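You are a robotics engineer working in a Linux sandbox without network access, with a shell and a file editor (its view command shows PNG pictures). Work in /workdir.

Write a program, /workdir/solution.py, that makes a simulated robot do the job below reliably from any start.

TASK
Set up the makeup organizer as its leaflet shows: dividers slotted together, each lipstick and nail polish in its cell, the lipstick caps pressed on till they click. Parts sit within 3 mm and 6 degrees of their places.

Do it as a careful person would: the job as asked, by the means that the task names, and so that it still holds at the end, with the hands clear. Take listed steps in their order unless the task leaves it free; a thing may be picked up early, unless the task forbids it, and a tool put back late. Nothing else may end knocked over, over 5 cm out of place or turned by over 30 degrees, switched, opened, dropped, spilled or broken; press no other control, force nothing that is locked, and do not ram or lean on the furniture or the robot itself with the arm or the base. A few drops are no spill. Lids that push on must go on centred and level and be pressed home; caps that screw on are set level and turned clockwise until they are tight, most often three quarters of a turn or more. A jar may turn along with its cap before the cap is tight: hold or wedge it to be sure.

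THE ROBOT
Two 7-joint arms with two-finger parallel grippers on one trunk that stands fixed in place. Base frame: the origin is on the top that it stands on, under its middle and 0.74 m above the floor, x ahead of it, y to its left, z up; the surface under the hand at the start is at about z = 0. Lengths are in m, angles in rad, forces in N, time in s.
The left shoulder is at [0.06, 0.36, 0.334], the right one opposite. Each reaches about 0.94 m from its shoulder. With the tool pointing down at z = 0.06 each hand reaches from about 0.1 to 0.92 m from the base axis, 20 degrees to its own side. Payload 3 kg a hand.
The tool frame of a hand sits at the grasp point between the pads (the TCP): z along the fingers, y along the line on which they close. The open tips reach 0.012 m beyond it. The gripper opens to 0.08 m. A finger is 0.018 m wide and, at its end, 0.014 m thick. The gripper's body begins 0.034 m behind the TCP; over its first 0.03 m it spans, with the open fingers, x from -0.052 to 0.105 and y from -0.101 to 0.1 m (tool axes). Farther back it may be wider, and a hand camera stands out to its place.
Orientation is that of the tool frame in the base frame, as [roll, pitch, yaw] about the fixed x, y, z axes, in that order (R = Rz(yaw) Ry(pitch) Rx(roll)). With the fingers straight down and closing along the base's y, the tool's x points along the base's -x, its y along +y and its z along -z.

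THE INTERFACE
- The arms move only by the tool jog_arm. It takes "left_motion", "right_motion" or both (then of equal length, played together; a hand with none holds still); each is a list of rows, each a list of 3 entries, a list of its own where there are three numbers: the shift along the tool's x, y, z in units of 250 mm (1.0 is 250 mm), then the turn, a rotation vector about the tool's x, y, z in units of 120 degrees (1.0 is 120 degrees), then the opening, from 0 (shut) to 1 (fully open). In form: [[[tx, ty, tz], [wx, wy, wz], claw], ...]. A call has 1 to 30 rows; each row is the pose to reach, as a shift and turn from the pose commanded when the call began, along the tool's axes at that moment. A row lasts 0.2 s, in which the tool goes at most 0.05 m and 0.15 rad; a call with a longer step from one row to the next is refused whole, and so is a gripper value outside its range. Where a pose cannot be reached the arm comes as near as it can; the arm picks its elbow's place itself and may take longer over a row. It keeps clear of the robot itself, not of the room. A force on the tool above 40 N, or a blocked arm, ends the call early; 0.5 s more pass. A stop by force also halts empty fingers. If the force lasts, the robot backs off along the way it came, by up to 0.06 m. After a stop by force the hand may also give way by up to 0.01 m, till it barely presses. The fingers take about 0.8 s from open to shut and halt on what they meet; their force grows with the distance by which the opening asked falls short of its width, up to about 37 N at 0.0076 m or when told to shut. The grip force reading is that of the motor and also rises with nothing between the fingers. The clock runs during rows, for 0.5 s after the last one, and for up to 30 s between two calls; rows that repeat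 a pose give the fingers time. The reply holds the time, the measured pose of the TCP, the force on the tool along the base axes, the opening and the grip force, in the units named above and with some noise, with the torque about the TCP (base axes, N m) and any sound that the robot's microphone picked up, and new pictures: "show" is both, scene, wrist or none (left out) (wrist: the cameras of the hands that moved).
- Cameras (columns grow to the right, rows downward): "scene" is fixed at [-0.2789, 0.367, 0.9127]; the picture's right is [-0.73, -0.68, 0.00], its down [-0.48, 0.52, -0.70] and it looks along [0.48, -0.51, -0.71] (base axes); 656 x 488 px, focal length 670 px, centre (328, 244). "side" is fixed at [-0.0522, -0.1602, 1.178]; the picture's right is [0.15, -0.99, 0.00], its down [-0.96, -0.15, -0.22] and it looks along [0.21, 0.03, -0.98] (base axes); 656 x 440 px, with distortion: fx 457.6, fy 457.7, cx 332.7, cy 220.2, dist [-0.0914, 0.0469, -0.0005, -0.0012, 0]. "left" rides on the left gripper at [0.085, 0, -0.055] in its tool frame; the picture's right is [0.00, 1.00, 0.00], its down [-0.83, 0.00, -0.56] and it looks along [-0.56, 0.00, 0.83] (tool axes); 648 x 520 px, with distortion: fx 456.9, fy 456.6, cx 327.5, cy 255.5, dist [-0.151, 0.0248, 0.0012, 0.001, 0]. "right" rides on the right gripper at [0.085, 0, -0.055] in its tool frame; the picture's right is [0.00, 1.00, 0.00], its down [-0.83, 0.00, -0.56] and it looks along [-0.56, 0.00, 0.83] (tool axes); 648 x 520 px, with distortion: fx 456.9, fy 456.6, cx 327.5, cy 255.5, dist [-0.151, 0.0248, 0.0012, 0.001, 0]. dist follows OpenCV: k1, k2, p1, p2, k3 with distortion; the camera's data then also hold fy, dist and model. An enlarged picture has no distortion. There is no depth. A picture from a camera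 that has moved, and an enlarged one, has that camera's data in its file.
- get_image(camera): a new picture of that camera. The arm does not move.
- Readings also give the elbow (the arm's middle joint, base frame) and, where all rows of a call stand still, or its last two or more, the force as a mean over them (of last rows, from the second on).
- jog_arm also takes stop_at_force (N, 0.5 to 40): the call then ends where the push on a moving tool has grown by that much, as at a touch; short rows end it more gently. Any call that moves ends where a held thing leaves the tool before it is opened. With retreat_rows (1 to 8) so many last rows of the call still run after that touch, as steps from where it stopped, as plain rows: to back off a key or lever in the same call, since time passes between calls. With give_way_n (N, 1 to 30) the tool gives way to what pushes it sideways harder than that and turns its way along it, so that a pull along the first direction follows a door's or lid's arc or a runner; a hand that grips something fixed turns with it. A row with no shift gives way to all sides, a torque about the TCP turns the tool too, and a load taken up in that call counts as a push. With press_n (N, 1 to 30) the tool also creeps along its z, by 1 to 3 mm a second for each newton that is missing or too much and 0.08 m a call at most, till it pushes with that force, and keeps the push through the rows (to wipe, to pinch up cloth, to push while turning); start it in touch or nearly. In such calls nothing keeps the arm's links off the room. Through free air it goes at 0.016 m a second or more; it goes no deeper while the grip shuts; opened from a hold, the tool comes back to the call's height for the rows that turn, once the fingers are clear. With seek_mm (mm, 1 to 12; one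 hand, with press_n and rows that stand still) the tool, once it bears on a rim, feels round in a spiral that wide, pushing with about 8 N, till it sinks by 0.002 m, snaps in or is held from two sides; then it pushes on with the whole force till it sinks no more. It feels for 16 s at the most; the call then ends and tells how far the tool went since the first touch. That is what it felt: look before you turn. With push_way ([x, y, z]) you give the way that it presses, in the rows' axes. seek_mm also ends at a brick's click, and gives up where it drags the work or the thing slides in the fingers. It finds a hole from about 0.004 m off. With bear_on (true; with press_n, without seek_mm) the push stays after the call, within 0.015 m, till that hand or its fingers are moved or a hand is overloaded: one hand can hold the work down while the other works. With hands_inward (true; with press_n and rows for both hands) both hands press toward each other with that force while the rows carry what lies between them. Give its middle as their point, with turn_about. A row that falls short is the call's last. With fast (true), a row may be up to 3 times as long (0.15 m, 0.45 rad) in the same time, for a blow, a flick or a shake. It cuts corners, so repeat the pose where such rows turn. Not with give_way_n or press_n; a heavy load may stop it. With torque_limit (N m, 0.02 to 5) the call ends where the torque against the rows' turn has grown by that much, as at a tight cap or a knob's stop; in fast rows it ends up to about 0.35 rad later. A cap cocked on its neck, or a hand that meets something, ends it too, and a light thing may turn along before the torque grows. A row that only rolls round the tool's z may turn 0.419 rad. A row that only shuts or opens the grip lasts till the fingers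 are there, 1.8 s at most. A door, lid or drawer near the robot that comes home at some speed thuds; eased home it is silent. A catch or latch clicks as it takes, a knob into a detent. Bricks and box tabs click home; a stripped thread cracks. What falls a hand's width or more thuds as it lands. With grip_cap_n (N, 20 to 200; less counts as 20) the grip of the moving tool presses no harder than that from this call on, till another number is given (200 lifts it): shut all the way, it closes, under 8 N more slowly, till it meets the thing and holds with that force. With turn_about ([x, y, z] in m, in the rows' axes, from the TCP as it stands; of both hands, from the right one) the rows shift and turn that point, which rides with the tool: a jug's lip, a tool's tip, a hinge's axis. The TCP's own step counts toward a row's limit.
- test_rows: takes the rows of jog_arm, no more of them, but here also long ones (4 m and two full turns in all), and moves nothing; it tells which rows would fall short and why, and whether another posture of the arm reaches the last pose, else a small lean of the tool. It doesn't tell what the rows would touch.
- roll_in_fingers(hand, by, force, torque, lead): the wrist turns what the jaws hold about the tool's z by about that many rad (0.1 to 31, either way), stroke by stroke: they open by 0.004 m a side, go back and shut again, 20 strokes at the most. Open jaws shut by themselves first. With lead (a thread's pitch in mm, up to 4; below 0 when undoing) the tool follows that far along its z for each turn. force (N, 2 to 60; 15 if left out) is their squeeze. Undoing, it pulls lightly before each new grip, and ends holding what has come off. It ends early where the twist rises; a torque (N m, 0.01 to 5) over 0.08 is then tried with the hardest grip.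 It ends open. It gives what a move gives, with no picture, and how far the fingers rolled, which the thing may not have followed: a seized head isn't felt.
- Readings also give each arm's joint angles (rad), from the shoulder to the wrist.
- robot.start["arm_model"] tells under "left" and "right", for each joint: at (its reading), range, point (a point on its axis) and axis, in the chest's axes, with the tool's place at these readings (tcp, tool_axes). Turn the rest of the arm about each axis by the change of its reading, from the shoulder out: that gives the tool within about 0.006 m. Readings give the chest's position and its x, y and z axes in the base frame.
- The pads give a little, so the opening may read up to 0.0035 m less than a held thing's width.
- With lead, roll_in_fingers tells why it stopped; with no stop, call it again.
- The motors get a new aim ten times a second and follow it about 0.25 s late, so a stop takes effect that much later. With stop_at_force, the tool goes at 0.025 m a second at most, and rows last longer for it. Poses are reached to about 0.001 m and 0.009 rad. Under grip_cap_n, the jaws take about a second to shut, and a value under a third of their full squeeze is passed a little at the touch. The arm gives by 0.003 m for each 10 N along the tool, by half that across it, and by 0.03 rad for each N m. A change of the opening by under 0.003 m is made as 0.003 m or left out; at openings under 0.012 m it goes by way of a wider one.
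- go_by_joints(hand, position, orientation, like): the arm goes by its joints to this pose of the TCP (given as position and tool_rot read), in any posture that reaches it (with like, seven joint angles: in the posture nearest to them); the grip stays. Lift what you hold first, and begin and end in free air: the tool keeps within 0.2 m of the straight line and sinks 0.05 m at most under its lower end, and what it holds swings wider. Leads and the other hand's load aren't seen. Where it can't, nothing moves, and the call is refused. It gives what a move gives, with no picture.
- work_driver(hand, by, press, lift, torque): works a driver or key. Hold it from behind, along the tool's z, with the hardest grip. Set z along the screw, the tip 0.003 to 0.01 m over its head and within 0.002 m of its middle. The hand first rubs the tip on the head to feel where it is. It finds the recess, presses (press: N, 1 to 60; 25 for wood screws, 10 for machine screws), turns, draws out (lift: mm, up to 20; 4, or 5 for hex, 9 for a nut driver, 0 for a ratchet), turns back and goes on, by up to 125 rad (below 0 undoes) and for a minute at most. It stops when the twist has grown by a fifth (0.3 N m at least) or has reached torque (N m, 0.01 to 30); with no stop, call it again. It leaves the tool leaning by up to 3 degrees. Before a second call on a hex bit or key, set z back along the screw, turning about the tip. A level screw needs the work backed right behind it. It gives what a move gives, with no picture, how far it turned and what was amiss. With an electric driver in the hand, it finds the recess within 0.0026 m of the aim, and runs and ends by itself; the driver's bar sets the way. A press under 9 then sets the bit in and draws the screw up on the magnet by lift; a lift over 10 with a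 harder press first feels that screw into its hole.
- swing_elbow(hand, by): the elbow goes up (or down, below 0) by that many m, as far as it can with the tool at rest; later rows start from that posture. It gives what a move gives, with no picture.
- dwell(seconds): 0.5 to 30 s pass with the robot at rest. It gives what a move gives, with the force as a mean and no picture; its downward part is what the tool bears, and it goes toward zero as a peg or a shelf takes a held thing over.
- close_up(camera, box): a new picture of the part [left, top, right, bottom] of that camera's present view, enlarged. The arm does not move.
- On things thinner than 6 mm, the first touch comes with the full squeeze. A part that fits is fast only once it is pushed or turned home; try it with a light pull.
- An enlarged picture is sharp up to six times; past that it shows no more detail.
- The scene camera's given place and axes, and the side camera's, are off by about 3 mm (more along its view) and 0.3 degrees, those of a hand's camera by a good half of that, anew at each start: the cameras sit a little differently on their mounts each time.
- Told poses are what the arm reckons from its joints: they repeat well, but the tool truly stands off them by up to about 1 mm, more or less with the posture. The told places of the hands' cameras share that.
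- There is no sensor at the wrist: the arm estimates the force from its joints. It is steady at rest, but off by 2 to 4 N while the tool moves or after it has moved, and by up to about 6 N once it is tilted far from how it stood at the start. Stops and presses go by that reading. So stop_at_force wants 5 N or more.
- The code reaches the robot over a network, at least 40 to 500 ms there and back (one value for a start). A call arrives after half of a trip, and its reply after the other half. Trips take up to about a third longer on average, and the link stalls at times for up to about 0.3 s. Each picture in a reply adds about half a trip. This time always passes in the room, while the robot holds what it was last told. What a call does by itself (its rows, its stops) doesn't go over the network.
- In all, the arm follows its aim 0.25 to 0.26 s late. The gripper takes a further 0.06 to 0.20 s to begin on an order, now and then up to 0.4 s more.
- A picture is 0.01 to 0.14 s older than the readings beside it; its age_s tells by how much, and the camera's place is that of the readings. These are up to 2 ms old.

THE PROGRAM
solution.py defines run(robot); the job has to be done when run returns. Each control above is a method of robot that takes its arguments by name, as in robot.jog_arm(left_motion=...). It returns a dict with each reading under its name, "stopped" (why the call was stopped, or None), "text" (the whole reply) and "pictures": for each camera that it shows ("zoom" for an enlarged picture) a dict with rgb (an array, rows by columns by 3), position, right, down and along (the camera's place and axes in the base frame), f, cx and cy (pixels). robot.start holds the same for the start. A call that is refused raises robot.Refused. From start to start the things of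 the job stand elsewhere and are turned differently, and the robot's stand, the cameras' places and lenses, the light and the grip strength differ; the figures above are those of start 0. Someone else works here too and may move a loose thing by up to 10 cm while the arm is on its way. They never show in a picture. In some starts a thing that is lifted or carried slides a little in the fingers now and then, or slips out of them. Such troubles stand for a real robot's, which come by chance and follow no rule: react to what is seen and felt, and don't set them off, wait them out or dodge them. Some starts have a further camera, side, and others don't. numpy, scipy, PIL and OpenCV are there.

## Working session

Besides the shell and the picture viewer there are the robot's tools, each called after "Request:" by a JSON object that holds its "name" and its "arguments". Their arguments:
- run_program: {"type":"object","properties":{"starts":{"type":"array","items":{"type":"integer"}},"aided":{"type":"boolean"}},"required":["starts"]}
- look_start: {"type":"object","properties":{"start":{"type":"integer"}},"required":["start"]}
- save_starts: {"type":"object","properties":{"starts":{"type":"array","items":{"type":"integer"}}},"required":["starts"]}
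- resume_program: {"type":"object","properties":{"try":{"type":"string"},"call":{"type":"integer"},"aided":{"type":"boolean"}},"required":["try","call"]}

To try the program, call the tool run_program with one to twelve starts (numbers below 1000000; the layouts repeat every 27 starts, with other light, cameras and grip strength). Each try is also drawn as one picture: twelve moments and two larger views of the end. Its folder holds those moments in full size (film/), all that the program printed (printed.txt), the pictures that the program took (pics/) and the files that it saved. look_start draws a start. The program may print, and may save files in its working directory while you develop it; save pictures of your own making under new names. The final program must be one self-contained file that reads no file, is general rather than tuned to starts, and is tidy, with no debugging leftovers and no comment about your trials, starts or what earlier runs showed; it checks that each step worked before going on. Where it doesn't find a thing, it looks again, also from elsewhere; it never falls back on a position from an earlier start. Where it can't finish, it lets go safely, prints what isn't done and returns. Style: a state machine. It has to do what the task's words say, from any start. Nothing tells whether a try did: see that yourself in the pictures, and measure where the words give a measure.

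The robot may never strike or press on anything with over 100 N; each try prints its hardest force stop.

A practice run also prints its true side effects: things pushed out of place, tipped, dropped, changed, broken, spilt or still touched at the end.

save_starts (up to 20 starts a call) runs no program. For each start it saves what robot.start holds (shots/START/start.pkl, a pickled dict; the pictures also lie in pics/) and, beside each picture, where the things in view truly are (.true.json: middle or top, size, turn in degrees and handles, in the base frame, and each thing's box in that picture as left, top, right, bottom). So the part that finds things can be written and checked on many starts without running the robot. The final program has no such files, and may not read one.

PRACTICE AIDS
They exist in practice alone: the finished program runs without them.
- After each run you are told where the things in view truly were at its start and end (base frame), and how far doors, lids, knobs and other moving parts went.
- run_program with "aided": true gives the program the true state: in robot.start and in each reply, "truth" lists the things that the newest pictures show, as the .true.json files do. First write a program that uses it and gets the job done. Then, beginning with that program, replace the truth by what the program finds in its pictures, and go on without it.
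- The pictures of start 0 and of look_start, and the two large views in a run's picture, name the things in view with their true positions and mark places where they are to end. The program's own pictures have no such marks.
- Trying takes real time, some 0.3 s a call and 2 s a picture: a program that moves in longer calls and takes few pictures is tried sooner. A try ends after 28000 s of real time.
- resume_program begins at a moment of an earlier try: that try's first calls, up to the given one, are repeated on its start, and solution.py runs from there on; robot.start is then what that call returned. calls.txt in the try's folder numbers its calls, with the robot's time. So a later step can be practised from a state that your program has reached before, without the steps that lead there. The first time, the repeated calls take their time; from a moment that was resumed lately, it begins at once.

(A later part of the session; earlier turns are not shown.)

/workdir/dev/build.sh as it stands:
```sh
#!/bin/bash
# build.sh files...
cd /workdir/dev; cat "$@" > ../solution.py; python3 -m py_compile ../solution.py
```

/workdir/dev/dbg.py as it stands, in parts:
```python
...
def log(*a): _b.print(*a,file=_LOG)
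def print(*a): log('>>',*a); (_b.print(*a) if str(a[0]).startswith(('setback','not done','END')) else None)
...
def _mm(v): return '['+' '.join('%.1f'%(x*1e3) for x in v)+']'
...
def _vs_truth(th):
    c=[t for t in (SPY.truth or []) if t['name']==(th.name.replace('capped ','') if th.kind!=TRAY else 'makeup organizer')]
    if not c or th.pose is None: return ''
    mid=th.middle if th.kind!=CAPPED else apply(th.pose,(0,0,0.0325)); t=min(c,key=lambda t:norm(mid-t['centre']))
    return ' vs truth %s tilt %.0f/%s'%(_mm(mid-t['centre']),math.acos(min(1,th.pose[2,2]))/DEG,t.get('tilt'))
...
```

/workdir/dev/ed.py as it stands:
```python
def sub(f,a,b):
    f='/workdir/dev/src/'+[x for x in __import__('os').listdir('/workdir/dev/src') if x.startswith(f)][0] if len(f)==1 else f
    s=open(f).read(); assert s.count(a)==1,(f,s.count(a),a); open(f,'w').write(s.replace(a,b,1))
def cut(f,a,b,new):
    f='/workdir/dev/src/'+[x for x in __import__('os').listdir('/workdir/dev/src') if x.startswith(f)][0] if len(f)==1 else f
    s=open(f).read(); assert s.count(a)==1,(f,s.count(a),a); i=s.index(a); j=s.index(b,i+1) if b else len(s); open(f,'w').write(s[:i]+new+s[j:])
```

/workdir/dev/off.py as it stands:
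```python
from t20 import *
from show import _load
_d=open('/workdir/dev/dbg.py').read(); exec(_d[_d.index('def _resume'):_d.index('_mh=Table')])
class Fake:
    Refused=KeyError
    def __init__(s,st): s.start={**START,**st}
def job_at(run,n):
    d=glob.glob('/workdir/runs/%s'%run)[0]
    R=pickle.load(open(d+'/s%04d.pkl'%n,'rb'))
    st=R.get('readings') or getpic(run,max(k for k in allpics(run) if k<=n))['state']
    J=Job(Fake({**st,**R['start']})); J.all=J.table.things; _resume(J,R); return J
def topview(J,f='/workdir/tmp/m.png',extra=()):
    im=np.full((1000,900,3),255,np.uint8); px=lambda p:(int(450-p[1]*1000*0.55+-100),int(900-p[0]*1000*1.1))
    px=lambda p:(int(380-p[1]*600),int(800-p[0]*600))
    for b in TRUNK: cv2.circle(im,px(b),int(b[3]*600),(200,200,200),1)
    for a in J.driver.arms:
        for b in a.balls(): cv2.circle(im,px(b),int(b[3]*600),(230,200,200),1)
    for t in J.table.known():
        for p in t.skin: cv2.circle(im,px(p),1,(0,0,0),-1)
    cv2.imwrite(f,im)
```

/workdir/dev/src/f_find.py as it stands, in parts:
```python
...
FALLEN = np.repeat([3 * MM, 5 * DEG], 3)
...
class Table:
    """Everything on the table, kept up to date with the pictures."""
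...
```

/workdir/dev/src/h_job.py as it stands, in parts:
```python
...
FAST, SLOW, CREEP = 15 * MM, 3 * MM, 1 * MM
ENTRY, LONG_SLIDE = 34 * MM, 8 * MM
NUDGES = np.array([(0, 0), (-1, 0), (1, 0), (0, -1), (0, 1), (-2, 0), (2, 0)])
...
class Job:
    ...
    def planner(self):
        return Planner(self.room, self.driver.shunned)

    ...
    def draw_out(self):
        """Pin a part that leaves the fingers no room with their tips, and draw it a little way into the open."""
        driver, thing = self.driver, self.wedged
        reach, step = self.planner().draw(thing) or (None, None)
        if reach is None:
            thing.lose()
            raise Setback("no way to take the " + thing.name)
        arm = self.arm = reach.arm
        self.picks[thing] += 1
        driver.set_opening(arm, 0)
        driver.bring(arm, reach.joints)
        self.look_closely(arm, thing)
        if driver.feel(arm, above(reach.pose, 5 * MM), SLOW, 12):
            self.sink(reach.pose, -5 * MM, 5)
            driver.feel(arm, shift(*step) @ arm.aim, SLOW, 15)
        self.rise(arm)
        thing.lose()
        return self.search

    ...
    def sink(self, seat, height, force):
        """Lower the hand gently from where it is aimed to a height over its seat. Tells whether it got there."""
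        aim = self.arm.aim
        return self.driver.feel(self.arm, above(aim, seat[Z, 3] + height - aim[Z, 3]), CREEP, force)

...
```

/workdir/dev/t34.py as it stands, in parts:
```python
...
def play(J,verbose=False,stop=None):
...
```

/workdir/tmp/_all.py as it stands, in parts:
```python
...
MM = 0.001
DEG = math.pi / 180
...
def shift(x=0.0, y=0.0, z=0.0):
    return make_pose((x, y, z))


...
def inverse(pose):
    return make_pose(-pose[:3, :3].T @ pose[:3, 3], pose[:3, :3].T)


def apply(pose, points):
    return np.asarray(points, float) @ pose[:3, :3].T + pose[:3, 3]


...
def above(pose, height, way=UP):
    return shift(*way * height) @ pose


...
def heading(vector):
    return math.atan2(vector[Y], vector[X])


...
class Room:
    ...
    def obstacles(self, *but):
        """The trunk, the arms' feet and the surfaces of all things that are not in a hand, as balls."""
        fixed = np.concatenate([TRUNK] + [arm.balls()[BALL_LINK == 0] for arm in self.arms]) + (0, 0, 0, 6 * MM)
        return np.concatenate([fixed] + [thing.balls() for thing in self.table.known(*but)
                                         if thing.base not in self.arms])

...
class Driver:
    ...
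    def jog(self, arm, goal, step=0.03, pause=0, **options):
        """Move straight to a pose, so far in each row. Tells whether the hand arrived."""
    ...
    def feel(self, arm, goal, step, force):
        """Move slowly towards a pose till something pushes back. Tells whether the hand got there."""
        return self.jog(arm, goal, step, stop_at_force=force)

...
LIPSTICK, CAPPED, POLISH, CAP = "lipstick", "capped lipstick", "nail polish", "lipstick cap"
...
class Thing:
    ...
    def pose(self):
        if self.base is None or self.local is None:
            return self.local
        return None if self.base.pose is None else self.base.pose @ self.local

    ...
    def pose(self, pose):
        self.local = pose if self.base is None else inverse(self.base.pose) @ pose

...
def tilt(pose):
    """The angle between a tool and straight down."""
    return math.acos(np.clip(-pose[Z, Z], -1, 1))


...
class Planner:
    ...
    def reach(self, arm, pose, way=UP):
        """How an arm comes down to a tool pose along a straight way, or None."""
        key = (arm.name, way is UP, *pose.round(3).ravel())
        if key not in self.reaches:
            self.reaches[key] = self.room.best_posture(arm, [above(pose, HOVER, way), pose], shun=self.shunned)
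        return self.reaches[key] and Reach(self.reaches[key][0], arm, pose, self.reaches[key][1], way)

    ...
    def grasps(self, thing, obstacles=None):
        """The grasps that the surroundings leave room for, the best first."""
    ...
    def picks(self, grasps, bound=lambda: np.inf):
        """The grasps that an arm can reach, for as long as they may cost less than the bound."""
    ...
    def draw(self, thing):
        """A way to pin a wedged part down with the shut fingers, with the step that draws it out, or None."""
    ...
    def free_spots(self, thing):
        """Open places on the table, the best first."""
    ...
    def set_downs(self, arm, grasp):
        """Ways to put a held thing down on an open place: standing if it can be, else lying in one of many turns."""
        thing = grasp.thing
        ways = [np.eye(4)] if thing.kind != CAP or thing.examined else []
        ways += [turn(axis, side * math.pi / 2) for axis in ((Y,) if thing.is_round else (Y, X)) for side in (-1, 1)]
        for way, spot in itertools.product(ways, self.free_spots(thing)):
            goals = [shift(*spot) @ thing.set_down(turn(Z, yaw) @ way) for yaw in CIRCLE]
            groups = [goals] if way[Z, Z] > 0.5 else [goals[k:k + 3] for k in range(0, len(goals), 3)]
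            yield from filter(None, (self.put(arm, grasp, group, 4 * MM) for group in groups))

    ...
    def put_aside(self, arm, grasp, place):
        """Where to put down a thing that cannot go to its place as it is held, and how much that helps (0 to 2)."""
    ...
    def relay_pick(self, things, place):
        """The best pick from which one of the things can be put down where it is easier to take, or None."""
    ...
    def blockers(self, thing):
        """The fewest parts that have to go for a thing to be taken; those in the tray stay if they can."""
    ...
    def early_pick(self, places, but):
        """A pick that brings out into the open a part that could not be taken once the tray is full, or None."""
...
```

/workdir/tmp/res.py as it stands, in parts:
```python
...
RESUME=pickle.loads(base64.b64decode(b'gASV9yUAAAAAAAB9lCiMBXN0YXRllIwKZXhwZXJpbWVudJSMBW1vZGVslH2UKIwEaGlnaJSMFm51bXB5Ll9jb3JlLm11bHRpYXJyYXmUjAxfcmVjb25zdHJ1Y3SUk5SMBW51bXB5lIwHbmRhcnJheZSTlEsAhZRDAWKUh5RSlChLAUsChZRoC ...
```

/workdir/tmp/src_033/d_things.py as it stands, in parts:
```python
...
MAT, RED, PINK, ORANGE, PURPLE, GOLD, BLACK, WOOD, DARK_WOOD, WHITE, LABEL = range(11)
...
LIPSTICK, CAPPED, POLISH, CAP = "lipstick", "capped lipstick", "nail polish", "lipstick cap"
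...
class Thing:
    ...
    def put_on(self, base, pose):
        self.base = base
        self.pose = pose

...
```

```bash
cd /workdir/dev; export OMP_NUM_THREADS=1; cat > /tmp/a.py <<'E'
from t34 import *
run,n='033_start160',1005
J=job_at(run,n); T=J.table
pol=[p for p in T.parts if p.name=='purple nail polish'][0]
caps={p.colour:p for p in T.parts if p.kind==CAPPED}
caps[PINK].put_on(None,shift(0.45,0.2,0))
P=J.planner()
g=P.grasps(pol); pk=list(P.picks(g)); print(len(g),len(pk))
for x in pk:
    print(x.cost,x.reach.arm.name,x.grasp.hold.round(3)[:3].tolist(),len(list(itertools.islice(P.set_downs(x.reach.arm,x.grasp),3))),P.put_aside(x.reach.arm,x.grasp,None)[0])
print(P.free_spots(pol))
print(P.relay_pick([pol],None) is not None)
e=P.early_pick(J.places,[caps[RED]]); print(e and e.grasp.thing.name)
E
./py /tmp/a.py; sed -n '/^class Thing/,$p' src/d_things.py
```

```text
3 6
0.48842690902519464 left [[0.037, 0.003, -0.999, 0.054], [-0.079, 0.997, 0.0, -0.0], [0.996, 0.079, 0.037, -0.002]] 0 -inf
1.846979640929174 right [[0.037, 0.003, -0.999, 0.054], [-0.079, 0.997, 0.0, -0.0], [0.996, 0.079, 0.037, -0.002]] 0 -inf
0.8077593690294315 left [[0.243, 0.019, -0.97, 0.053], [-0.079, 0.997, 0.0, -0.0], [0.967, 0.077, 0.244, -0.012]] 0 -inf
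1.4920732122702525 right [[0.243, 0.019, -0.97, 0.053], [-0.079, 0.997, 0.0, -0.0], [0.967, 0.077, 0.244, -0.012]] 0 -inf
1.0534609327692959 left [[0.243, 0.019, -0.97, 0.063], [-0.079, 0.997, 0.0, 0.0], [0.967, 0.077, 0.244, -0.014]] 3 2.0
1.7779916268766474 right [[0.243, 0.019, -0.97, 0.063], [-0.079, 0.997, 0.0, 0.0], [0.967, 0.077, 0.244, -0.014]] 3 2.0
[array([ 0.35, -0.15]), array([0.275, 0.025]), array([ 0.35 , -0.275]), array([0.2  , 0.125]), array([0.225, 0.25 ])]
False
None
class Thing:
    """A thing of the job, and where it is believed to be.

    Its base is what it moves with: the tray, the rack, an arm, or None for the table. Its local pose is
    given in the base's frame, and is None while the thing is lost.
    """

    def __init__(self, kind, colour=None):
        self.colour = colour
        self.become(kind)
        self.base = self.local = self.hold = self.last_seen = None
        self.examined = False

    def become(self, kind):
        self.kind, self.shape = kind, shape_of(kind, self.colour)
        self.name = (COLOURS[self.colour] + " " if self.colour else "") + kind

    @property
    def pose(self):
        if self.base is None or self.local is None:
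            return self.local
        return None if self.base.pose is None else self.base.pose @ self.local

    @pose.setter
    def pose(self, pose):
        self.local = pose if self.base is None else inverse(self.base.pose) @ pose

    def put_on(self, base, pose):
        self.base = base
        self.pose = pose

    def lose(self):
        self.last_seen = self.pose
        self.base = self.local = None

    @property
    def middle(self):
        return apply(self.pose, self.shape.middle)

    @property
    def is_round(self):
        return self.kind in (LIPSTICK, CAPPED, CAP)

    @property
    def is_divider(self):
        return self.kind in (LONG, SHORT)

    @property
    def lies_flat(self):
        return self.is_divider and abs(self.pose[Z, Y]) > 0.7

    @property
    def stands(self):
        return abs(self.pose[Z, Z]) > 0.95

    def spun(self, degrees):
        """The thing's pose, turned about the vertical through its middle."""
        middle = shift(*self.middle)
        return [middle @ turn(Z, angle * DEG) @ inverse(middle) @ self.pose for angle in degrees]

    def resting_poses(self):
        """The thing's poses over the origin in all its turns: resting as it last did, or else as it usually does."""
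        pose = turn(Y, 90 * DEG * (self.kind == CAP)) if self.last_seen is None else self.last_seen
        period = {LIPSTICK: 15, CAPPED: 15, CAP: 15, POLISH: 90}.get(self.kind, 360) if abs(pose[Z, Z]) > 0.95 else 360
        return [self.set_down(turn(Z, yaw * DEG) @ pose) for yaw in range(0, period, 15)]

    def set_down(self, orientation):
        rotation = orientation[:3, :3]
        middle = rotation @ self.shape.middle
        return make_pose((-middle[X], -middle[Y], -self.shape.lowest(rotation)), rotation)

    def level(self):
        """Take the last traces of tilt and height out of the pose of a thing that nearly rests on its base."""
        up = self.local[Z, :3]
        axis = abs(up).argmax()
        rest = unit(up * (1, 1, 0)) if self.is_round and axis != Z else np.eye(3)[axis] * np.sign(up[axis])
        if self.kind == LEAFLET or up @ rest < math.cos(5 * DEG):
            return
        middle = shift(*self.shape.middle)
        local = self.local @ middle @ twist_pose(np.r_[0, 0, 0, np.cross(rest, up)]) @ inverse(middle)
        lift = local[Z, 3] + self.shape.lowest(local[:3, :3]) - (0 if self.base is None else SEAT[self.base.kind])
        if lift < 2.5 * MM:
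            self.local = above(local, -lift)

    def with_riders(self, riders):
        """A stand-in that has the shape of this thing together with those that sit square on it."""
        whole, solids = Thing(self.kind), [self.shape.solids]
        for rider in riders:
            its, rotation = rider.shape.solids.copy(), np.eye(3) if rider.is_round else rider.local[:3, :3]
            its[:, :3], its[:, 3:6] = apply(rider.local, its[:, :3]), its[:, 3:6] @ abs(rotation).T
            solids.append(its)
        whole.shape = Shape(np.concatenate(solids))
        return whole

    def distance(self, points):
        """How far points are from the thing's bounding box."""
        local = apply(inverse(self.pose), points)
        return norm(np.maximum(np.maximum(self.shape.bounds[0] - local, local - self.shape.bounds[1]), 0))

    @property
    def skin(self):
        return apply(self.pose, self.shape.skin)

    def balls(self):
        radius = max(0.3 * MM, self.shape.spacing - 6.5 * MM)
        return np.column_stack([self.skin, np.full(len(self.shape.skin), radius)])

    def gap_to(self, pose, balls):
        shape = self.shape
        return box_gap(np.stack([shape.centres - shape.halves, shape.centres + shape.halves], 1), pose, balls)

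    def cast(self, eye, rays):
        """For unit rays in the base frame: the distance to the thing, its material there and the face's axis."""
        depth, material, face = np.full(len(rays), np.inf), np.zeros(len(rays), int), np.zeros(len(rays), int)
        offset = self.middle - eye
        near = offset @ offset - (rays @ offset) ** 2 < self.shape.radius ** 2
        if near.any():
            depth[near], solid, face[near] = self.shape.cast(apply(inverse(self.pose), eye),
                                                             rays[near] @ self.pose[:3, :3])
            material[near] = self.shape.materials[solid]
        return depth, material, face


def cast_all(things, eye, rays):
    """What each ray meets first: the distance, the material and a number for the face."""
    depth = np.where(rays[:, Z] < -1e-6, -(eye[Z] + 2 * MM) / np.minimum(rays[:, Z], -1e-6), 10.0)
    material, face = np.full(len(rays), MAT), np.full(len(rays), -1)
    for index, thing in enumerate(things):
        its_depth, its_material, its_face = thing.cast(eye, rays)
        nearer = its_depth < depth
        depth[nearer], material[nearer] = its_depth[nearer], its_material[nearer]
        face[nearer] = 3 * index + its_face[nearer]
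    return depth, material, face
```

```bash
cd /workdir/dev; export OMP_NUM_THREADS=1; cat > /tmp/e.py <<'E'
from ed import *
sub('g',"""        for way, spot in itertools.product(ways, self.free_spots(thing)):
""","""        for way, spot in itertools.product(ways + [grasp.pose @ grasp.hold], self.free_spots(thing)):
""")
E
./py /tmp/e.py; cat > /tmp/a.py <<'E'
from t34 import *
def one(a):
    J=job_at(*a); return a,play(J,True)
with mp.Pool(2) as P:
    for r in P.imap(one,(('033_start160',1005),('033_start160',980),('033_start168',1127),('033_start168',1328))): print(r)
E
./py /tmp/a.py
cat > /tmp/b.py <<'E'
from t34 import *
def last_state(run):
    return int(sorted(glob.glob('/workdir/runs/%s/s*.pkl'%run))[-1][-8:-4])
for run in ('033_start162','033_start166'):
    J=job_at(run,last_state(run)); T=J.table; P=J.planner(); room=J.room
    for th in [t for t in T.parts if t.base is None and t.pose is not None and not t.stands and t.kind!=CAP]:
        print(run,th.name,th.middle,'axis',th.pose[:3,2],'tray',T.tray.middle,heading(T.tray.pose[:3,0])/DEG, 'local',apply(inverse(T.tray.pose),th.middle))
        for lab,ob in (('all',room.obstacles()),('noparts',room.obstacles(*[p for p in T.parts if not p.is_divider])),('notray',room.obstacles(*T.parts,T.tray)),('bare',room.obstacles(*T.things))):
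            g=P.grasps(th,ob); print('  ',lab,len(g),len(list(P.picks(g))),[(round(tilt(x.pose)/DEG),round(x.width*1e3)) for x in g[:6]])
        print('   blockers',[b.name for b in P.blockers(th)]); d=P.draw(th); print('   draw',d and (d[0].arm.name,tilt(d[0].pose)/DEG,d[0].pose[:3,3],d[1]))
E
./py /tmp/b.py; for s in 162 166; do ./lg 033_start$s 0 3000 'setback|FALLEN|APPROACH|dev |END|INSERT|SET_DOWN|DRAW' | cut -c1-170 | tail -16; done
```

```text
(('033_start160', 1005), (True, ['EARLY/CLEAR lipstick l w24 c0.5/0.3 u2.0 up1 (5s)', 'EARLY/CLEAR l polish l w17 c2.0/0.1 u2.0 up-0 (1s)', 'lipstick 0.2', 'lipstick 0.9', 'l polish l w17 c1.3/1.2 u2.0 up1 (3s)', 'l polish 2.1']))
(('033_start160', 980), (True, ['EARLY/CLEAR lipstick l w24 c0.6/0.1 u2.0 up1 (6s)', 'EARLY/CLEAR lipstick l w24 c0.5/0.3 u2.0 up1 (5s)', 'EARLY/CLEAR l polish l w17 c2.0/0.1 u2.0 up-0 (1s)', 'lipstick 0.2', 'lipstick 0.9', 'l polish l w17 c1.3/1.2 u2.0 up1 (3s)', 'l polish 2.1']))
(('033_start168', 1127), (False, ['l polish 0.8', 'no way']))
(('033_start168', 1328), (True, ['EARLY/CLEAR lipstick l w24 c0.0/0.1 u2.0 up1 (9s)', 'EARLY/CLEAR l polish l w32 c4.2/1.3 u2.0 up0 (4s)', 'lipstick 0.2', 'l polish 0.8', 'l polish l w32 c3.0/1.8 u1.0 up0 (44s)', 'l polish r w17 c1.0/1.2 u2.0 up1 (5s)', 'l polish 0.8', 'l polish 2.2']))
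033_start166 purple lipstick [ 0.459 -0.146  0.012] axis [-0.378 -0.926 -0.   ] tray [ 0.385 -0.09   0.016] 40.24615809485924 local [ 0.021 -0.091  0.013]
   all 0 0 []
   noparts 0 0 []
   notray 0 0 []
   bare 124 233 [(0, 18), (0, 18), (12, 18), (12, 18), (12, 18), (12, 18)]
   blockers []
   draw ('left', 0.0, array([ 0.464, -0.133,  0.035]), array([-0.02 , -0.035,  0.   ]))
982 FALLEN purple nail polish ('[16.0 112.0 16.4]', 'up', array([-1., -0., -0.]), ' vs [0.1 -0.1 -0.1] tilt 90/90')
DRAW_OUT #982 [1868s]
982 >> setback: no way to take the purple nail polish
998 FALLEN purple nail polish ('[16.0 112.3 16.4]', 'up', array([-1.,  0., -0.]), ' vs [0.1 -0.4 -0.1] tilt 90/90')
DRAW_OUT #998 [1904s]
1035 FALLEN purple nail polish ('[16.5 112.2 16.4]', 'up', array([-1., -0., -0.]), ' vs [-0.4 -0.3 -0.1] tilt 90/90')
DRAW_OUT #1035 [1984s]
1035 >> setback: no way to take the purple nail polish
1048 FALLEN purple nail polish ('[16.6 112.2 16.4]', 'up', array([-1., -0., -0.]), ' vs [-0.5 -0.3 -0.1] tilt 90/90')
DRAW_OUT #1048 [2012s]
1048 >> setback: no way to take the purple nail polish
1064 FALLEN purple nail polish ('[16.4 112.3 16.4]', 'up', array([-1., -0., -0.]), ' vs [-0.3 -0.3 -0.1] tilt 90/90')
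DRAW_OUT #1064 [2048s]
1064 >> setback: no way to take the purple nail polish
1064 >> END stopped by dev hook
1064 >> END t=2048 real=2736 setbacks=11
533 FALLEN purple lipstick ('[22.5 -91.0 12.7]', 'up', array([ 0.152, -0.988, -0.   ]), ' vs [0.4 -0.1 0.0] tilt 90/90')
DRAW_OUT #533 [1055s]
562 FALLEN purple lipstick ('[20.2 -91.7 12.7]', 'up', array([ 0.826, -0.564, -0.   ]), ' vs [0.2 -0.1 0.0] tilt 90/90')
DRAW_OUT #562 [1123s]
590 FALLEN purple lipstick ('[19.3 -91.9 12.7]', 'up', array([ 0.893, -0.45 , -0.   ]), ' vs [-0.4 -0.8 0.0] tilt 90/90')
DRAW_OUT #590 [1190s]
619 FALLEN purple lipstick ('[21.2 -91.1 12.7]', 'up', array([ 0.791, -0.612, -0.   ]), ' vs [0.5 0.0 0.0] tilt 90/90')
DRAW_OUT #619 [1259s]
648 FALLEN purple lipstick ('[20.7 -91.1 12.7]', 'up', array([ 0.116, -0.993, -0.   ]), ' vs [0.2 -0.3 0.0] tilt 90/90')
648 >> setback: no way to take the purple lipstick
648 >> setback: no way to take the purple lipstick
648 >> setback: no way to take the purple lipstick
648 >> setback: no way to take the purple lipstick
648 >> setback: no way to take the purple lipstick
648 >> END stopped by dev hook
648 >> END t=1327 real=1769 setbacks=6
```

```bash
cd /workdir/dev; for r in $(grep -l DRAW_OUT /workdir/runs/*/log.txt); do echo "== $r"; grep -E 'DRAW_OUT|FALLEN|END t' $r | grep -B1 -A1 DRAW_OUT | grep -v '^--' | cut -c1-110 | head -8; done; ./lg 033_start166 533 550 | cut -c1-150; cat src/c_drive.py | sed -n '/def feel/,/^$/p'; grep -n 'def hand_boxes' -A16 src/b_arm.py
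```

```text
== /workdir/runs/033_start162/log.txt
      FALLEN purple nail polish ('[16.6 112.8 16.4]', 'up', array([-1., -0.,  0.]), ' vs truth [-0.6 -0.8 -0.1
DRAW_OUT #923 [1742s] 
      FALLEN purple nail polish ('[16.2 112.5 16.4]', 'up', array([-1.,  0., -0.]), ' vs truth [-0.1 -0.5 -0.1
DRAW_OUT #944 [1786s] 
      FALLEN purple nail polish ('[16.0 112.0 16.4]', 'up', array([-1., -0., -0.]), ' vs truth [0.1 -0.1 -0.1]
DRAW_OUT #982 [1868s] 
      FALLEN purple nail polish ('[16.0 112.3 16.4]', 'up', array([-1.,  0., -0.]), ' vs truth [0.1 -0.4 -0.1]
DRAW_OUT #998 [1904s] 
== /workdir/runs/033_start163/log.txt
      FALLEN lipstick cap ('[12.8 -332.4 18.9]', 'up', array([ 0., -0.,  1.]), ' vs truth [5.1 -0.5 -3.7] tilt
DRAW_OUT #593 [1091s] 
      FALLEN lipstick cap ('[40.8 -310.2 13.5]', 'up', array([-0.895, -0.446,  0.   ]), ' vs truth [-0.9 0.2 0
== /workdir/runs/033_start166/log.txt
      FALLEN purple lipstick ('[37.5 -94.2 12.7]', 'up', array([ 0.883, -0.469, -0.   ]), ' vs truth [-0.0 -0.
DRAW_OUT #389 [704s] 
      FALLEN purple lipstick ('[33.3 -83.7 12.7]', 'up', array([ 0.903, -0.429, -0.   ]), ' vs truth [-0.0 -0.
DRAW_OUT #417 [774s] 
      FALLEN purple lipstick ('[26.0 -89.7 12.7]', 'up', array([ 0.852, -0.523, -0.   ]), ' vs truth [0.3 -0.8
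DRAW_OUT #446 [846s] 
      FALLEN purple lipstick ('[26.1 -89.8 12.7]', 'up', array([ 0.88 , -0.475, -0.   ]), ' vs truth [0.4 -0.8
DRAW_OUT #475 [916s] 
== /workdir/runs/033_start168/log.txt
      FALLEN orange nail polish ('[52.5 82.5 16.7]', 'up', array([-1.,  0., -0.]), ' vs truth [-0.1 0.9 -0.1] 
DRAW_OUT #1065 [1882s] 
      FALLEN orange nail polish ('[46.1 84.7 16.7]', 'up', array([-1.,  0., -0.]), ' vs truth [0.4 0.5 -0.1] t
DRAW_OUT #1158 [2069s] 
      FALLEN orange nail polish ('[41.5 86.2 16.2]', 'up', array([-1.,  0., -0.]), ' vs truth [-0.3 0.2 -0.1] 
533 FALLEN purple lipstick ('[22.5 -91.0 12.7]', 'up', array([ 0.152, -0.988, -0.   ]), ' vs [0.4 -0.1 0.0] tilt 90/90')
CHOOSE #533 [1055s]
DRAW_OUT #533 [1055s]
#534 1072.0 jog l p[458.8 -88.0 201.4] F[-0.1, 0.1, 1.4] gap 0.0/25
536 fit purple lipstick s=0.85 d[0.6 -0.0 -0.4](-0.8) vs [1.0 -0.1 -0.4] tilt 90/90
537 fit purple lipstick s=0.88 d[-0.3 0.6 0.5](0.8) vs [0.7 0.5 0.1] tilt 90/90
#538 1080.9 jog l p[465.4 -131.7 40.5] F[1.0, 0.7, 1.7] gap 0.0/26
#539 1083.5 jog l p[466.1 -131.9 35.9] F[0.7, 0.2, 1.9] gap 0.0/26 stopped in row 9 (left hand): the force on the tool changed by as much as was asked
#540 1086.9 jog l p[445.4 -166.2 35.7] F[0.8, 0.1, 1.2] gap 0.0/26
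#541 1089.6 jog l p[445.9 -166.2 65.9] F[0.6, -0.2, 0.0] gap 0.0/25
#542 1091.0 jog l p[445.6 -165.7 120.6] F[-0.2, -0.3, 1.3] gap 0.0/26
542 LOST purple lipstick
SEARCH #542 [1091s]
    def feel(self, arm, goal, step, force):
        """Move slowly towards a pose till something pushes back. Tells whether the hand got there."""
        return self.jog(arm, goal, step, stop_at_force=force)

43:def hand_boxes(opening):
44-    """The lowest and highest corners of boxes that cover a hand, in its tool frame."""
45-    half = opening / 2
46-    return np.array([
47-        [(-0.032, -0.102, -0.125), (0.032, 0.102, -0.034)],
48-        [(-0.045, -0.045, -0.21), (0.045, 0.045, -0.1)],
49-        [(-0.052, -0.05, -0.1), (-0.03, 0.05, -0.043)],
50-        [(0.03, -0.018, -0.09), (0.09, 0.018, -0.046)],
51-        [(0.09, -0.018, -0.09), (0.104, 0.018, -0.055)],
52-        [(-0.009, half, -0.008), (0.009, half + 0.0145, 0.012)],
53-        [(-0.009, -half - 0.0145, -0.008), (0.009, -half, 0.012)],
54-        [(-0.0105, half, -0.034), (0.0105, half + 0.026, -0.008)],
55-        [(-0.0105, -half - 0.026, -0.034), (0.0105, -half, -0.008)]])
56-
57-
58-def box_corners(boxes):
59-    picks = np.array(list(itertools.product((0, 1), repeat=3)))
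```

```bash
cd /workdir/dev; cat src/c_drive.py; cat resume.py
```

```text
# ---------------------------------------------------------------- moving and taking pictures

CAMERA_MOUNT = shift(0.085, 0, -0.055) @ turn(Y, -34.2 * DEG) @ turn(Z, 90 * DEG)
ROW_SHIFT, ROW_TURN, MOST_ROWS = 0.25, 120 * DEG, 30
FINE_PIXEL = 0.12 * MM


class Driver:
    """The robot's controls, in terms of poses."""

    def __init__(self, robot, table):
        self.robot = robot
        self.arms = [Arm(name, robot.start) for name in ("left", "right")]
        self.room = Room(self.arms, table)
        self.shunned = []
        self.reply = None
        self.take(robot.start)
        for arm in self.arms:
            arm.aim = arm.pose

    def take(self, reply):
        self.reply = reply
        for arm in self.arms:
            arm.read(reply)
        for arm in self.arms:
            if arm.load is not None and arm.gap < 0.4 * arm.held_gap:
                dropped, arm.load, arm.aim = arm.load, None, arm.pose
                dropped.lose()
                raise Setback("the %s slipped out of the fingers" % dropped.name)

    @staticmethod
    def rows(arm, twists):
        return [[(twist[:3] / ROW_SHIFT).tolist(), (twist[3:] / ROW_TURN).tolist(), arm.opening / FULL_OPENING]
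                for twist in twists]

    def jog(self, arm, goal, step=0.03, pause=0, **options):
        """Move straight to a pose, so far in each row. Tells whether the hand arrived."""
        twist = twist_between(arm.aim, goal)
        count = max(1, math.ceil(max(norm(twist[:3]) / step, norm(twist[3:]) / 0.12)))
        if count + pause > MOST_ROWS:
            return (self.jog(arm, arm.aim @ twist_pose(twist / 2), step, **options)
                    and self.jog(arm, goal, step, pause, **options))
        twists = [twist * min(k / count, 1) for k in range(1, count + pause + 1)]
        self.take(self.robot.jog_arm(**{arm.name + "_motion": self.rows(arm, twists)}, **options))
        text = self.reply["text"]
        arrived = not self.reply["stopped"] and "out of reach" not in text
        if "on the row's line" in text:
            done = twist_between(arm.aim, arm.pose)[:3] @ twist[:3] / max(norm(twist[:3]) ** 2, 1e-12)
            arm.aim = arm.aim @ twist_pose(twist * np.clip(done, 0, 1))
        else:
            arm.aim = goal if arrived else arm.pose
        return arrived

    def feel(self, arm, goal, step, force):
        """Move slowly towards a pose till something pushes back. Tells whether the hand got there."""
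        return self.jog(arm, goal, step, stop_at_force=force)

    def set_opening(self, arm, opening, **options):
        arm.opening = float(np.clip(opening, 0, FULL_OPENING))
        self.jog(arm, arm.aim, pause=2, **options)

    def travel(self, arm, joints):
        """Go through free air to a posture."""
        for attempt in range(3):
            if arm.is_near(joints, 2 * MM):
                return
            steps = Route(self.room, arm, joints, attempt).steps()
            if steps is None:
                break
            if all(self.go_by_joints(arm, step) for step in steps):
                return
        self.shunned.append((arm.name, joints))
        raise Setback("the %s arm found no way" % arm.name)

    def go_by_joints(self, arm, joints):
        """Go to a nearby posture; where the robot will not, lead the tool the same way. Tells whether it is there."""
        pose = arm.tool_at(joints)
        try:
            self.take(self.robot.go_by_joints(
                hand=arm.name, position=pose[:3, 3].tolist(), like=joints.tolist(),
                orientation=Rotation.from_matrix(pose[:3, :3]).as_euler("xyz").tolist()))
            arrived = not self.reply["stopped"] and norm(arm.pose[:3, 3] - pose[:3, 3]) < 5 * MM
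            arm.aim = pose if arrived else arm.pose
        except self.robot.Refused:
            arrived = all(self.jog(arm, between) for between in arm.tool_at(np.linspace(arm.joints, joints, 4)[1:]))
        return arrived and arm.is_near(joints, 0.06)

    def park(self, arm):
        if not arm.is_near(PARKED, 0.06):
            self.travel(arm, PARKED)

    def bring(self, arm, joints):
        """Get the other arm out of the way, then go to a posture."""
        self.park(self.room.other(arm))
        self.travel(arm, joints)

    def try_to_bring(self, arm, joints):
        load = arm.load
        try:
            self.bring(arm, joints)
        except Setback:
            if arm.load is not load:
                raise
            return False
        return True

    def picture(self, arm):
        return self.view(arm, self.robot.get_image(camera=arm.name)["pictures"][arm.name])

    def close_up(self, view, points):
        """An enlarged picture of the part of a view, just taken, that holds these points."""
        pixels = np.clip(view.project(points), 0, view.size)
        low, high = pixels.min(0), pixels.max(0)
        share = max(((high - low + 30) / view.size).max(), FINE_PIXEL / view.pixel_size(points.mean(0)))
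        half = view.size / 2 * min(share, 1)
        middle = np.clip((low + high) / 2, half, view.size - half)
        box = np.concatenate([middle - half, middle + half]).round().astype(int).tolist()
        return self.view(view.arm, self.robot.close_up(camera=view.arm.name, box=box)["pictures"]["zoom"])

    def view(self, arm, data):
        return View(data, arm, np.concatenate([TRUNK, arm.balls()[BALL_LINK <= 1], self.room.other(arm).balls()]))


def viewing_pose(point, distance, yaw, pitch):
    """The tool pose at which the hand's camera looks at a point; at 34 degrees of pitch it looks straight down."""
    rotation = (turn(Z, yaw) @ TOOL_DOWN @ turn(Y, pitch) @ CAMERA_MOUNT)[:3, :3]
    return make_pose(point, rotation) @ shift(z=-distance) @ inverse(CAMERA_MOUNT)
# resume.py RUN N [state] [extra.py]: build a dev solution that goes on from call N of that run
import sys,glob,pickle,base64,os
run,n=sys.argv[1],int(sys.argv[2]); R=pickle.load(open(glob.glob('/workdir/runs/%s/s%04d.pkl'%(run,n))[0],'rb')); R['n']=n
if len(sys.argv)>3 and sys.argv[3]!='-': R['state']=sys.argv[3]
open('/workdir/tmp/res.py','w').write('\nimport base64\nRESUME=pickle.loads(base64.b64decode(%r))\n'%base64.b64encode(pickle.dumps(R)))
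os.system('./build.sh src/*.py dbg.py ../tmp/res.py '+' '.join(sys.argv[4:])); print(R['state'])
```

```bash
cd /workdir/dev; export OMP_NUM_THREADS=1; cat > /tmp/e.py <<'E'
from ed import *
sub('h',"""        if driver.feel(arm, above(reach.pose, 5 * MM), SLOW, 12):
            self.sink(reach.pose, -5 * MM, 5)
            driver.feel(arm, shift(*step) @ arm.aim, SLOW, 15)
""","""        if driver.feel(arm, above(reach.pose, 5 * MM), SLOW, 12) and not self.sink(reach.pose, -5 * MM, 5):
            driver.jog(arm, above(arm.aim, -PINNING), CREEP)
            driver.feel(arm, shift(*step) @ arm.aim, SLOW, 18)
""")
sub('h',"ENTRY, LONG_SLIDE = 34 * MM, 8 * MM","ENTRY, LONG_SLIDE, PINNING = 34 * MM, 8 * MM, 2.5 * MM")
E
./py /tmp/e.py; cat > exp12.py <<'E'
_S={'n':0}
def HOOK(job,name):
    if name=='approach': _S['n']+=1
    if _S['n']>2 or job.setbacks.total()>4 or SPY.n>RESUME['n']+150: raise Stop
_ff=Table.find_fallen
def _ff2(s,t,v,n,x):
    _ff(s,t,v,n,x); log('      FALLEN',t.name,None if t.pose is None else (_mm(apply(inverse(s.tray.pose),t.middle)),'axis',t.pose[:3,2],_vs_truth(t)))
Table.find_fallen=_ff2
E
python3 resume.py 033_start166 389 - exp12.py
```

```text
draw_out
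```

Request:
{"name": "resume_program", "arguments": {"try": "033_start166", "call": 389, "aided": true}}

```text
start 166: the program ran to its end; ended at 1064 s after 159 calls; force stops 0; side effects: none; picture: runs/034_start166/film.png
truly, at the start (base frame, m): makeup organizer middle [0.385, -0.09, 0.017], turned 40.0 degrees; long divider middle [0.362, 0.104, 0.022], turned -115.0 degrees; short divider middle [0.326, 0.121, 0.022], turned -115.0 degrees; short divider middle [0.29, 0.138, 0.022], turned -115.0 degrees; short divider middle [0.253, 0.155, 0.022], turned -115.0 degrees; red lipstick middle [0.398, -0.319, 0.033], turned -154.0 degrees; red nail polish middle [0.496, -0.369, 0.036], turned -161.0 degrees; pink lipstick middle [0.146, 0.026, 0.033], turned 172.0 degrees; pink nail polish middle [0.193, -0.165, 0.036], turned -112.0 degrees; orange lipstick middle [0.296, -0.243, 0.033], turned -162.0 degrees; orange nail polish middle [0.312, -0.331, 0.036], turned -47.0 degrees; purple lipstick middle [0.513, -0.527, 0.033], turned 45.0 degrees; purple nail polish middle [0.377, -0.223, 0.036], turned 164.0 degrees; lipstick cap middle [0.24, -0.475, 0.012], turned -10.0 degrees; lipstick cap middle [0.244, -0.047, 0.012], turned -14.0 degrees; lipstick cap middle [0.459, -0.496, 0.012], turned 103.0 degrees
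truly, at the end (base frame, m): makeup organizer middle [0.384, -0.09, 0.017], turned 40.0 degrees; long divider middle [0.387, -0.093, 0.024], turned -140.0 degrees; short divider middle [0.415, -0.064, 0.024], turned 130.0 degrees; short divider middle [0.354, -0.116, 0.024], turned 130.0 degrees; short divider middle [0.384, -0.09, 0.024], turned 130.0 degrees; red lipstick middle [0.353, -0.144, 0.043], turned 96.0 degrees; red nail polish middle [0.496, -0.369, 0.036], turned -161.0 degrees; pink lipstick middle [0.382, -0.118, 0.043], turned 122.0 degrees; pink nail polish middle [0.193, -0.165, 0.036], turned -112.0 degrees; orange lipstick middle [0.414, -0.093, 0.043], turned 118.0 degrees; orange nail polish middle [0.312, -0.331, 0.036], turned -47.0 degrees; purple lipstick middle [0.441, -0.239, 0.012], turned -21.0 degrees; purple nail polish middle [0.475, 0.226, 0.036], turned -150.0 degrees; lipstick cap middle [0.24, -0.475, 0.012], turned -10.0 degrees; lipstick cap middle [0.244, -0.047, 0.012], turned -14.0 degrees; lipstick cap middle [0.459, -0.496, 0.012], turned 103.0 degrees
setback: 'NoneType' object has no attribute 'skin'
END stopped by dev hook
END t=1064 real=950 setbacks=1
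```

```bash
cd /workdir/dev; ./lg 034_start166 0 2000 | cut -c1-190 | grep -v 'fit ' | head -60
```

```text
DRAW_OUT #389 [704s]
389 >> setback: 'NoneType' object has no attribute 'skin'
RECOVER #389 [704s]
CHOOSE #389 [704s]
DRAW_OUT #389 [704s]
#390 716.5 jog l p[470.6 -80.7 201.4] F[-0.7, 0.4, 0.3] gap 0.0/26
#394 726.3 jog l p[469.6 -139.4 40.2] F[0.2, 0.1, 1.1] gap 0.0/26
#395 728.7 jog l p[469.6 -139.6 36.0] F[-0.8, 1.2, 5.8] gap 0.0/26 stopped in row 9 (left hand): the force on the tool changed by as much as was asked; the commanded pose
#396 730.0 jog l p[470.2 -140.2 35.8] F[-1.0, 0.5, 5.5] gap 0.0/26
#397 733.4 jog l p[470.4 -178.9 36.0] F[-0.2, 3.3, 8.4] gap 0.0/26
#398 736.3 jog l p[469.5 -179.7 63.2] F[0.1, 0.1, 2.0] gap 0.0/26
#399 737.7 jog l p[469.7 -179.8 118.8] F[0.1, 0.5, 0.6] gap 0.0/26
399 LOST purple lipstick
SEARCH #399 [738s]
419 FALLEN purple lipstick ('[10.7 -119.8 12.7]', 'axis', array([-0.359, -0.933, -0.   ]), ' vs [0.0 -0.7 0.0] tilt 90/90')
CHOOSE #419 [771s]
DRAW_OUT #419 [771s]
#420 787.9 jog l p[467.2 -117.3 201.2] F[-0.2, 0.1, 0.6] gap 0.0/25
#425 798.1 jog l p[490.3 -145.9 42.1] F[1.7, 0.8, 0.6] gap 0.0/26
#426 800.7 jog l p[489.8 -146.4 32.3] F[1.7, 0.5, 0.7] gap 0.0/26
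#427 803.6 jog l p[490.4 -146.1 62.0] F[1.1, -0.7, 0.3] gap 0.0/26
#428 805.1 jog l p[489.9 -146.5 117.5] F[1.0, 0.6, -0.5] gap 0.0/25
428 LOST purple lipstick
SEARCH #428 [805s]
449 FALLEN purple lipstick ('[5.1 -109.4 12.7]', 'axis', array([-0.359, -0.933, -0.   ]), ' vs [0.1 -0.3 0.0] tilt 90/90')
CHOOSE #449 [839s]
DRAW_OUT #449 [839s]
#450 856.0 jog l p[457.1 -114.1 201.3] F[-0.1, -0.6, 0.8] gap 0.0/26
#454 864.9 jog l p[464.2 -156.9 40.0] F[0.3, 1.9, 0.6] gap 0.0/26
#455 867.4 jog l p[464.1 -156.9 35.8] F[0.3, 1.2, 2.0] gap 0.0/25 stopped in row 9 (left hand): the force on the tool changed by as much as was asked; the commanded pose 
#456 868.6 jog l p[465.0 -157.0 35.9] F[0.3, 2.0, 5.4] gap 0.0/26
#457 872.0 jog l p[445.9 -191.2 35.9] F[1.7, 4.1, 6.9] gap 0.0/26
#458 874.9 jog l p[444.4 -191.3 63.3] F[-0.3, -0.3, 0.1] gap 0.0/26
#459 876.5 jog l p[444.2 -191.1 118.2] F[-0.4, 0.2, 0.9] gap 0.0/25
459 LOST purple lipstick
SEARCH #459 [876s]
478 FALLEN purple lipstick ('[-29.0 -122.9 12.7]', 'axis', array([-0.355, -0.935, -0.   ]), ' vs [-0.2 -0.7 0.0] tilt 90/90')
CHOOSE #478 [906s]
DRAW_OUT #478 [906s]
#479 922.8 jog l p[439.8 -145.3 200.5] F[-0.4, 0.9, 1.2] gap 0.0/26
#483 931.6 jog l p[447.9 -189.7 40.8] F[-0.1, -0.5, 0.7] gap 0.0/26
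#484 934.0 jog l p[448.3 -190.2 36.0] F[0.7, -0.7, 0.6] gap 0.0/26 stopped in row 9 (left hand): the force on the tool changed by as much as was asked; the commanded pose
#485 935.3 jog l p[448.4 -190.3 36.0] F[-0.4, -1.3, 3.8] gap 0.0/26
#486 938.7 jog l p[449.2 -229.0 35.9] F[0.5, 3.9, 8.6] gap 0.0/26
#487 941.6 jog l p[448.1 -229.6 63.3] F[0.3, -1.0, 1.3] gap 0.0/25
#488 943.0 jog l p[447.7 -229.2 118.2] F[0.4, 0.7, 1.3] gap 0.0/25
488 LOST purple lipstick
SEARCH #488 [943s]
507 FALLEN purple lipstick ('[-53.7 -150.0 12.7]', 'axis', array([-0.355, -0.935, -0.   ]), ' vs [-0.6 -0.3 0.0] tilt 90/90')
CHOOSE #507 [975s]
APPROACH #507 [975s] purple nail polish left tilt 0
#508 998.0 jog l p[438.6 -182.3 200.8] F[-0.7, -0.6, 1.8] gap 35.0/0
#512 1001.0 jog l p[377.5 -223.0 137.9] F[0.3, -0.6, 2.0] gap 35.0/0
#513 1004.6 jog l p[376.9 -223.3 94.9] F[-0.9, 0.0, 2.0] gap 35.0/0
#516 1006.1 jog l p[376.9 -223.2 95.0] F[-0.9, 0.1, 1.9] gap 35.0/0
TAKE #516 [1006s]
#517 1009.6 jog l p[377.2 -223.8 53.4] F[-1.6, -1.4, 1.0] gap 35.0/0
#518 1011.2 jog l p[377.2 -223.8 53.3] F[-1.3, -1.4, 1.3] gap 17.5/33
#519 1013.9 jog l p[376.9 -223.4 83.4] F[0.3, 0.0, 0.2] gap 17.5/33
#520 1015.3 jog l p[377.9 -223.5 138.1] F[0.1, 0.5, -0.4] gap 17.5/33
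```

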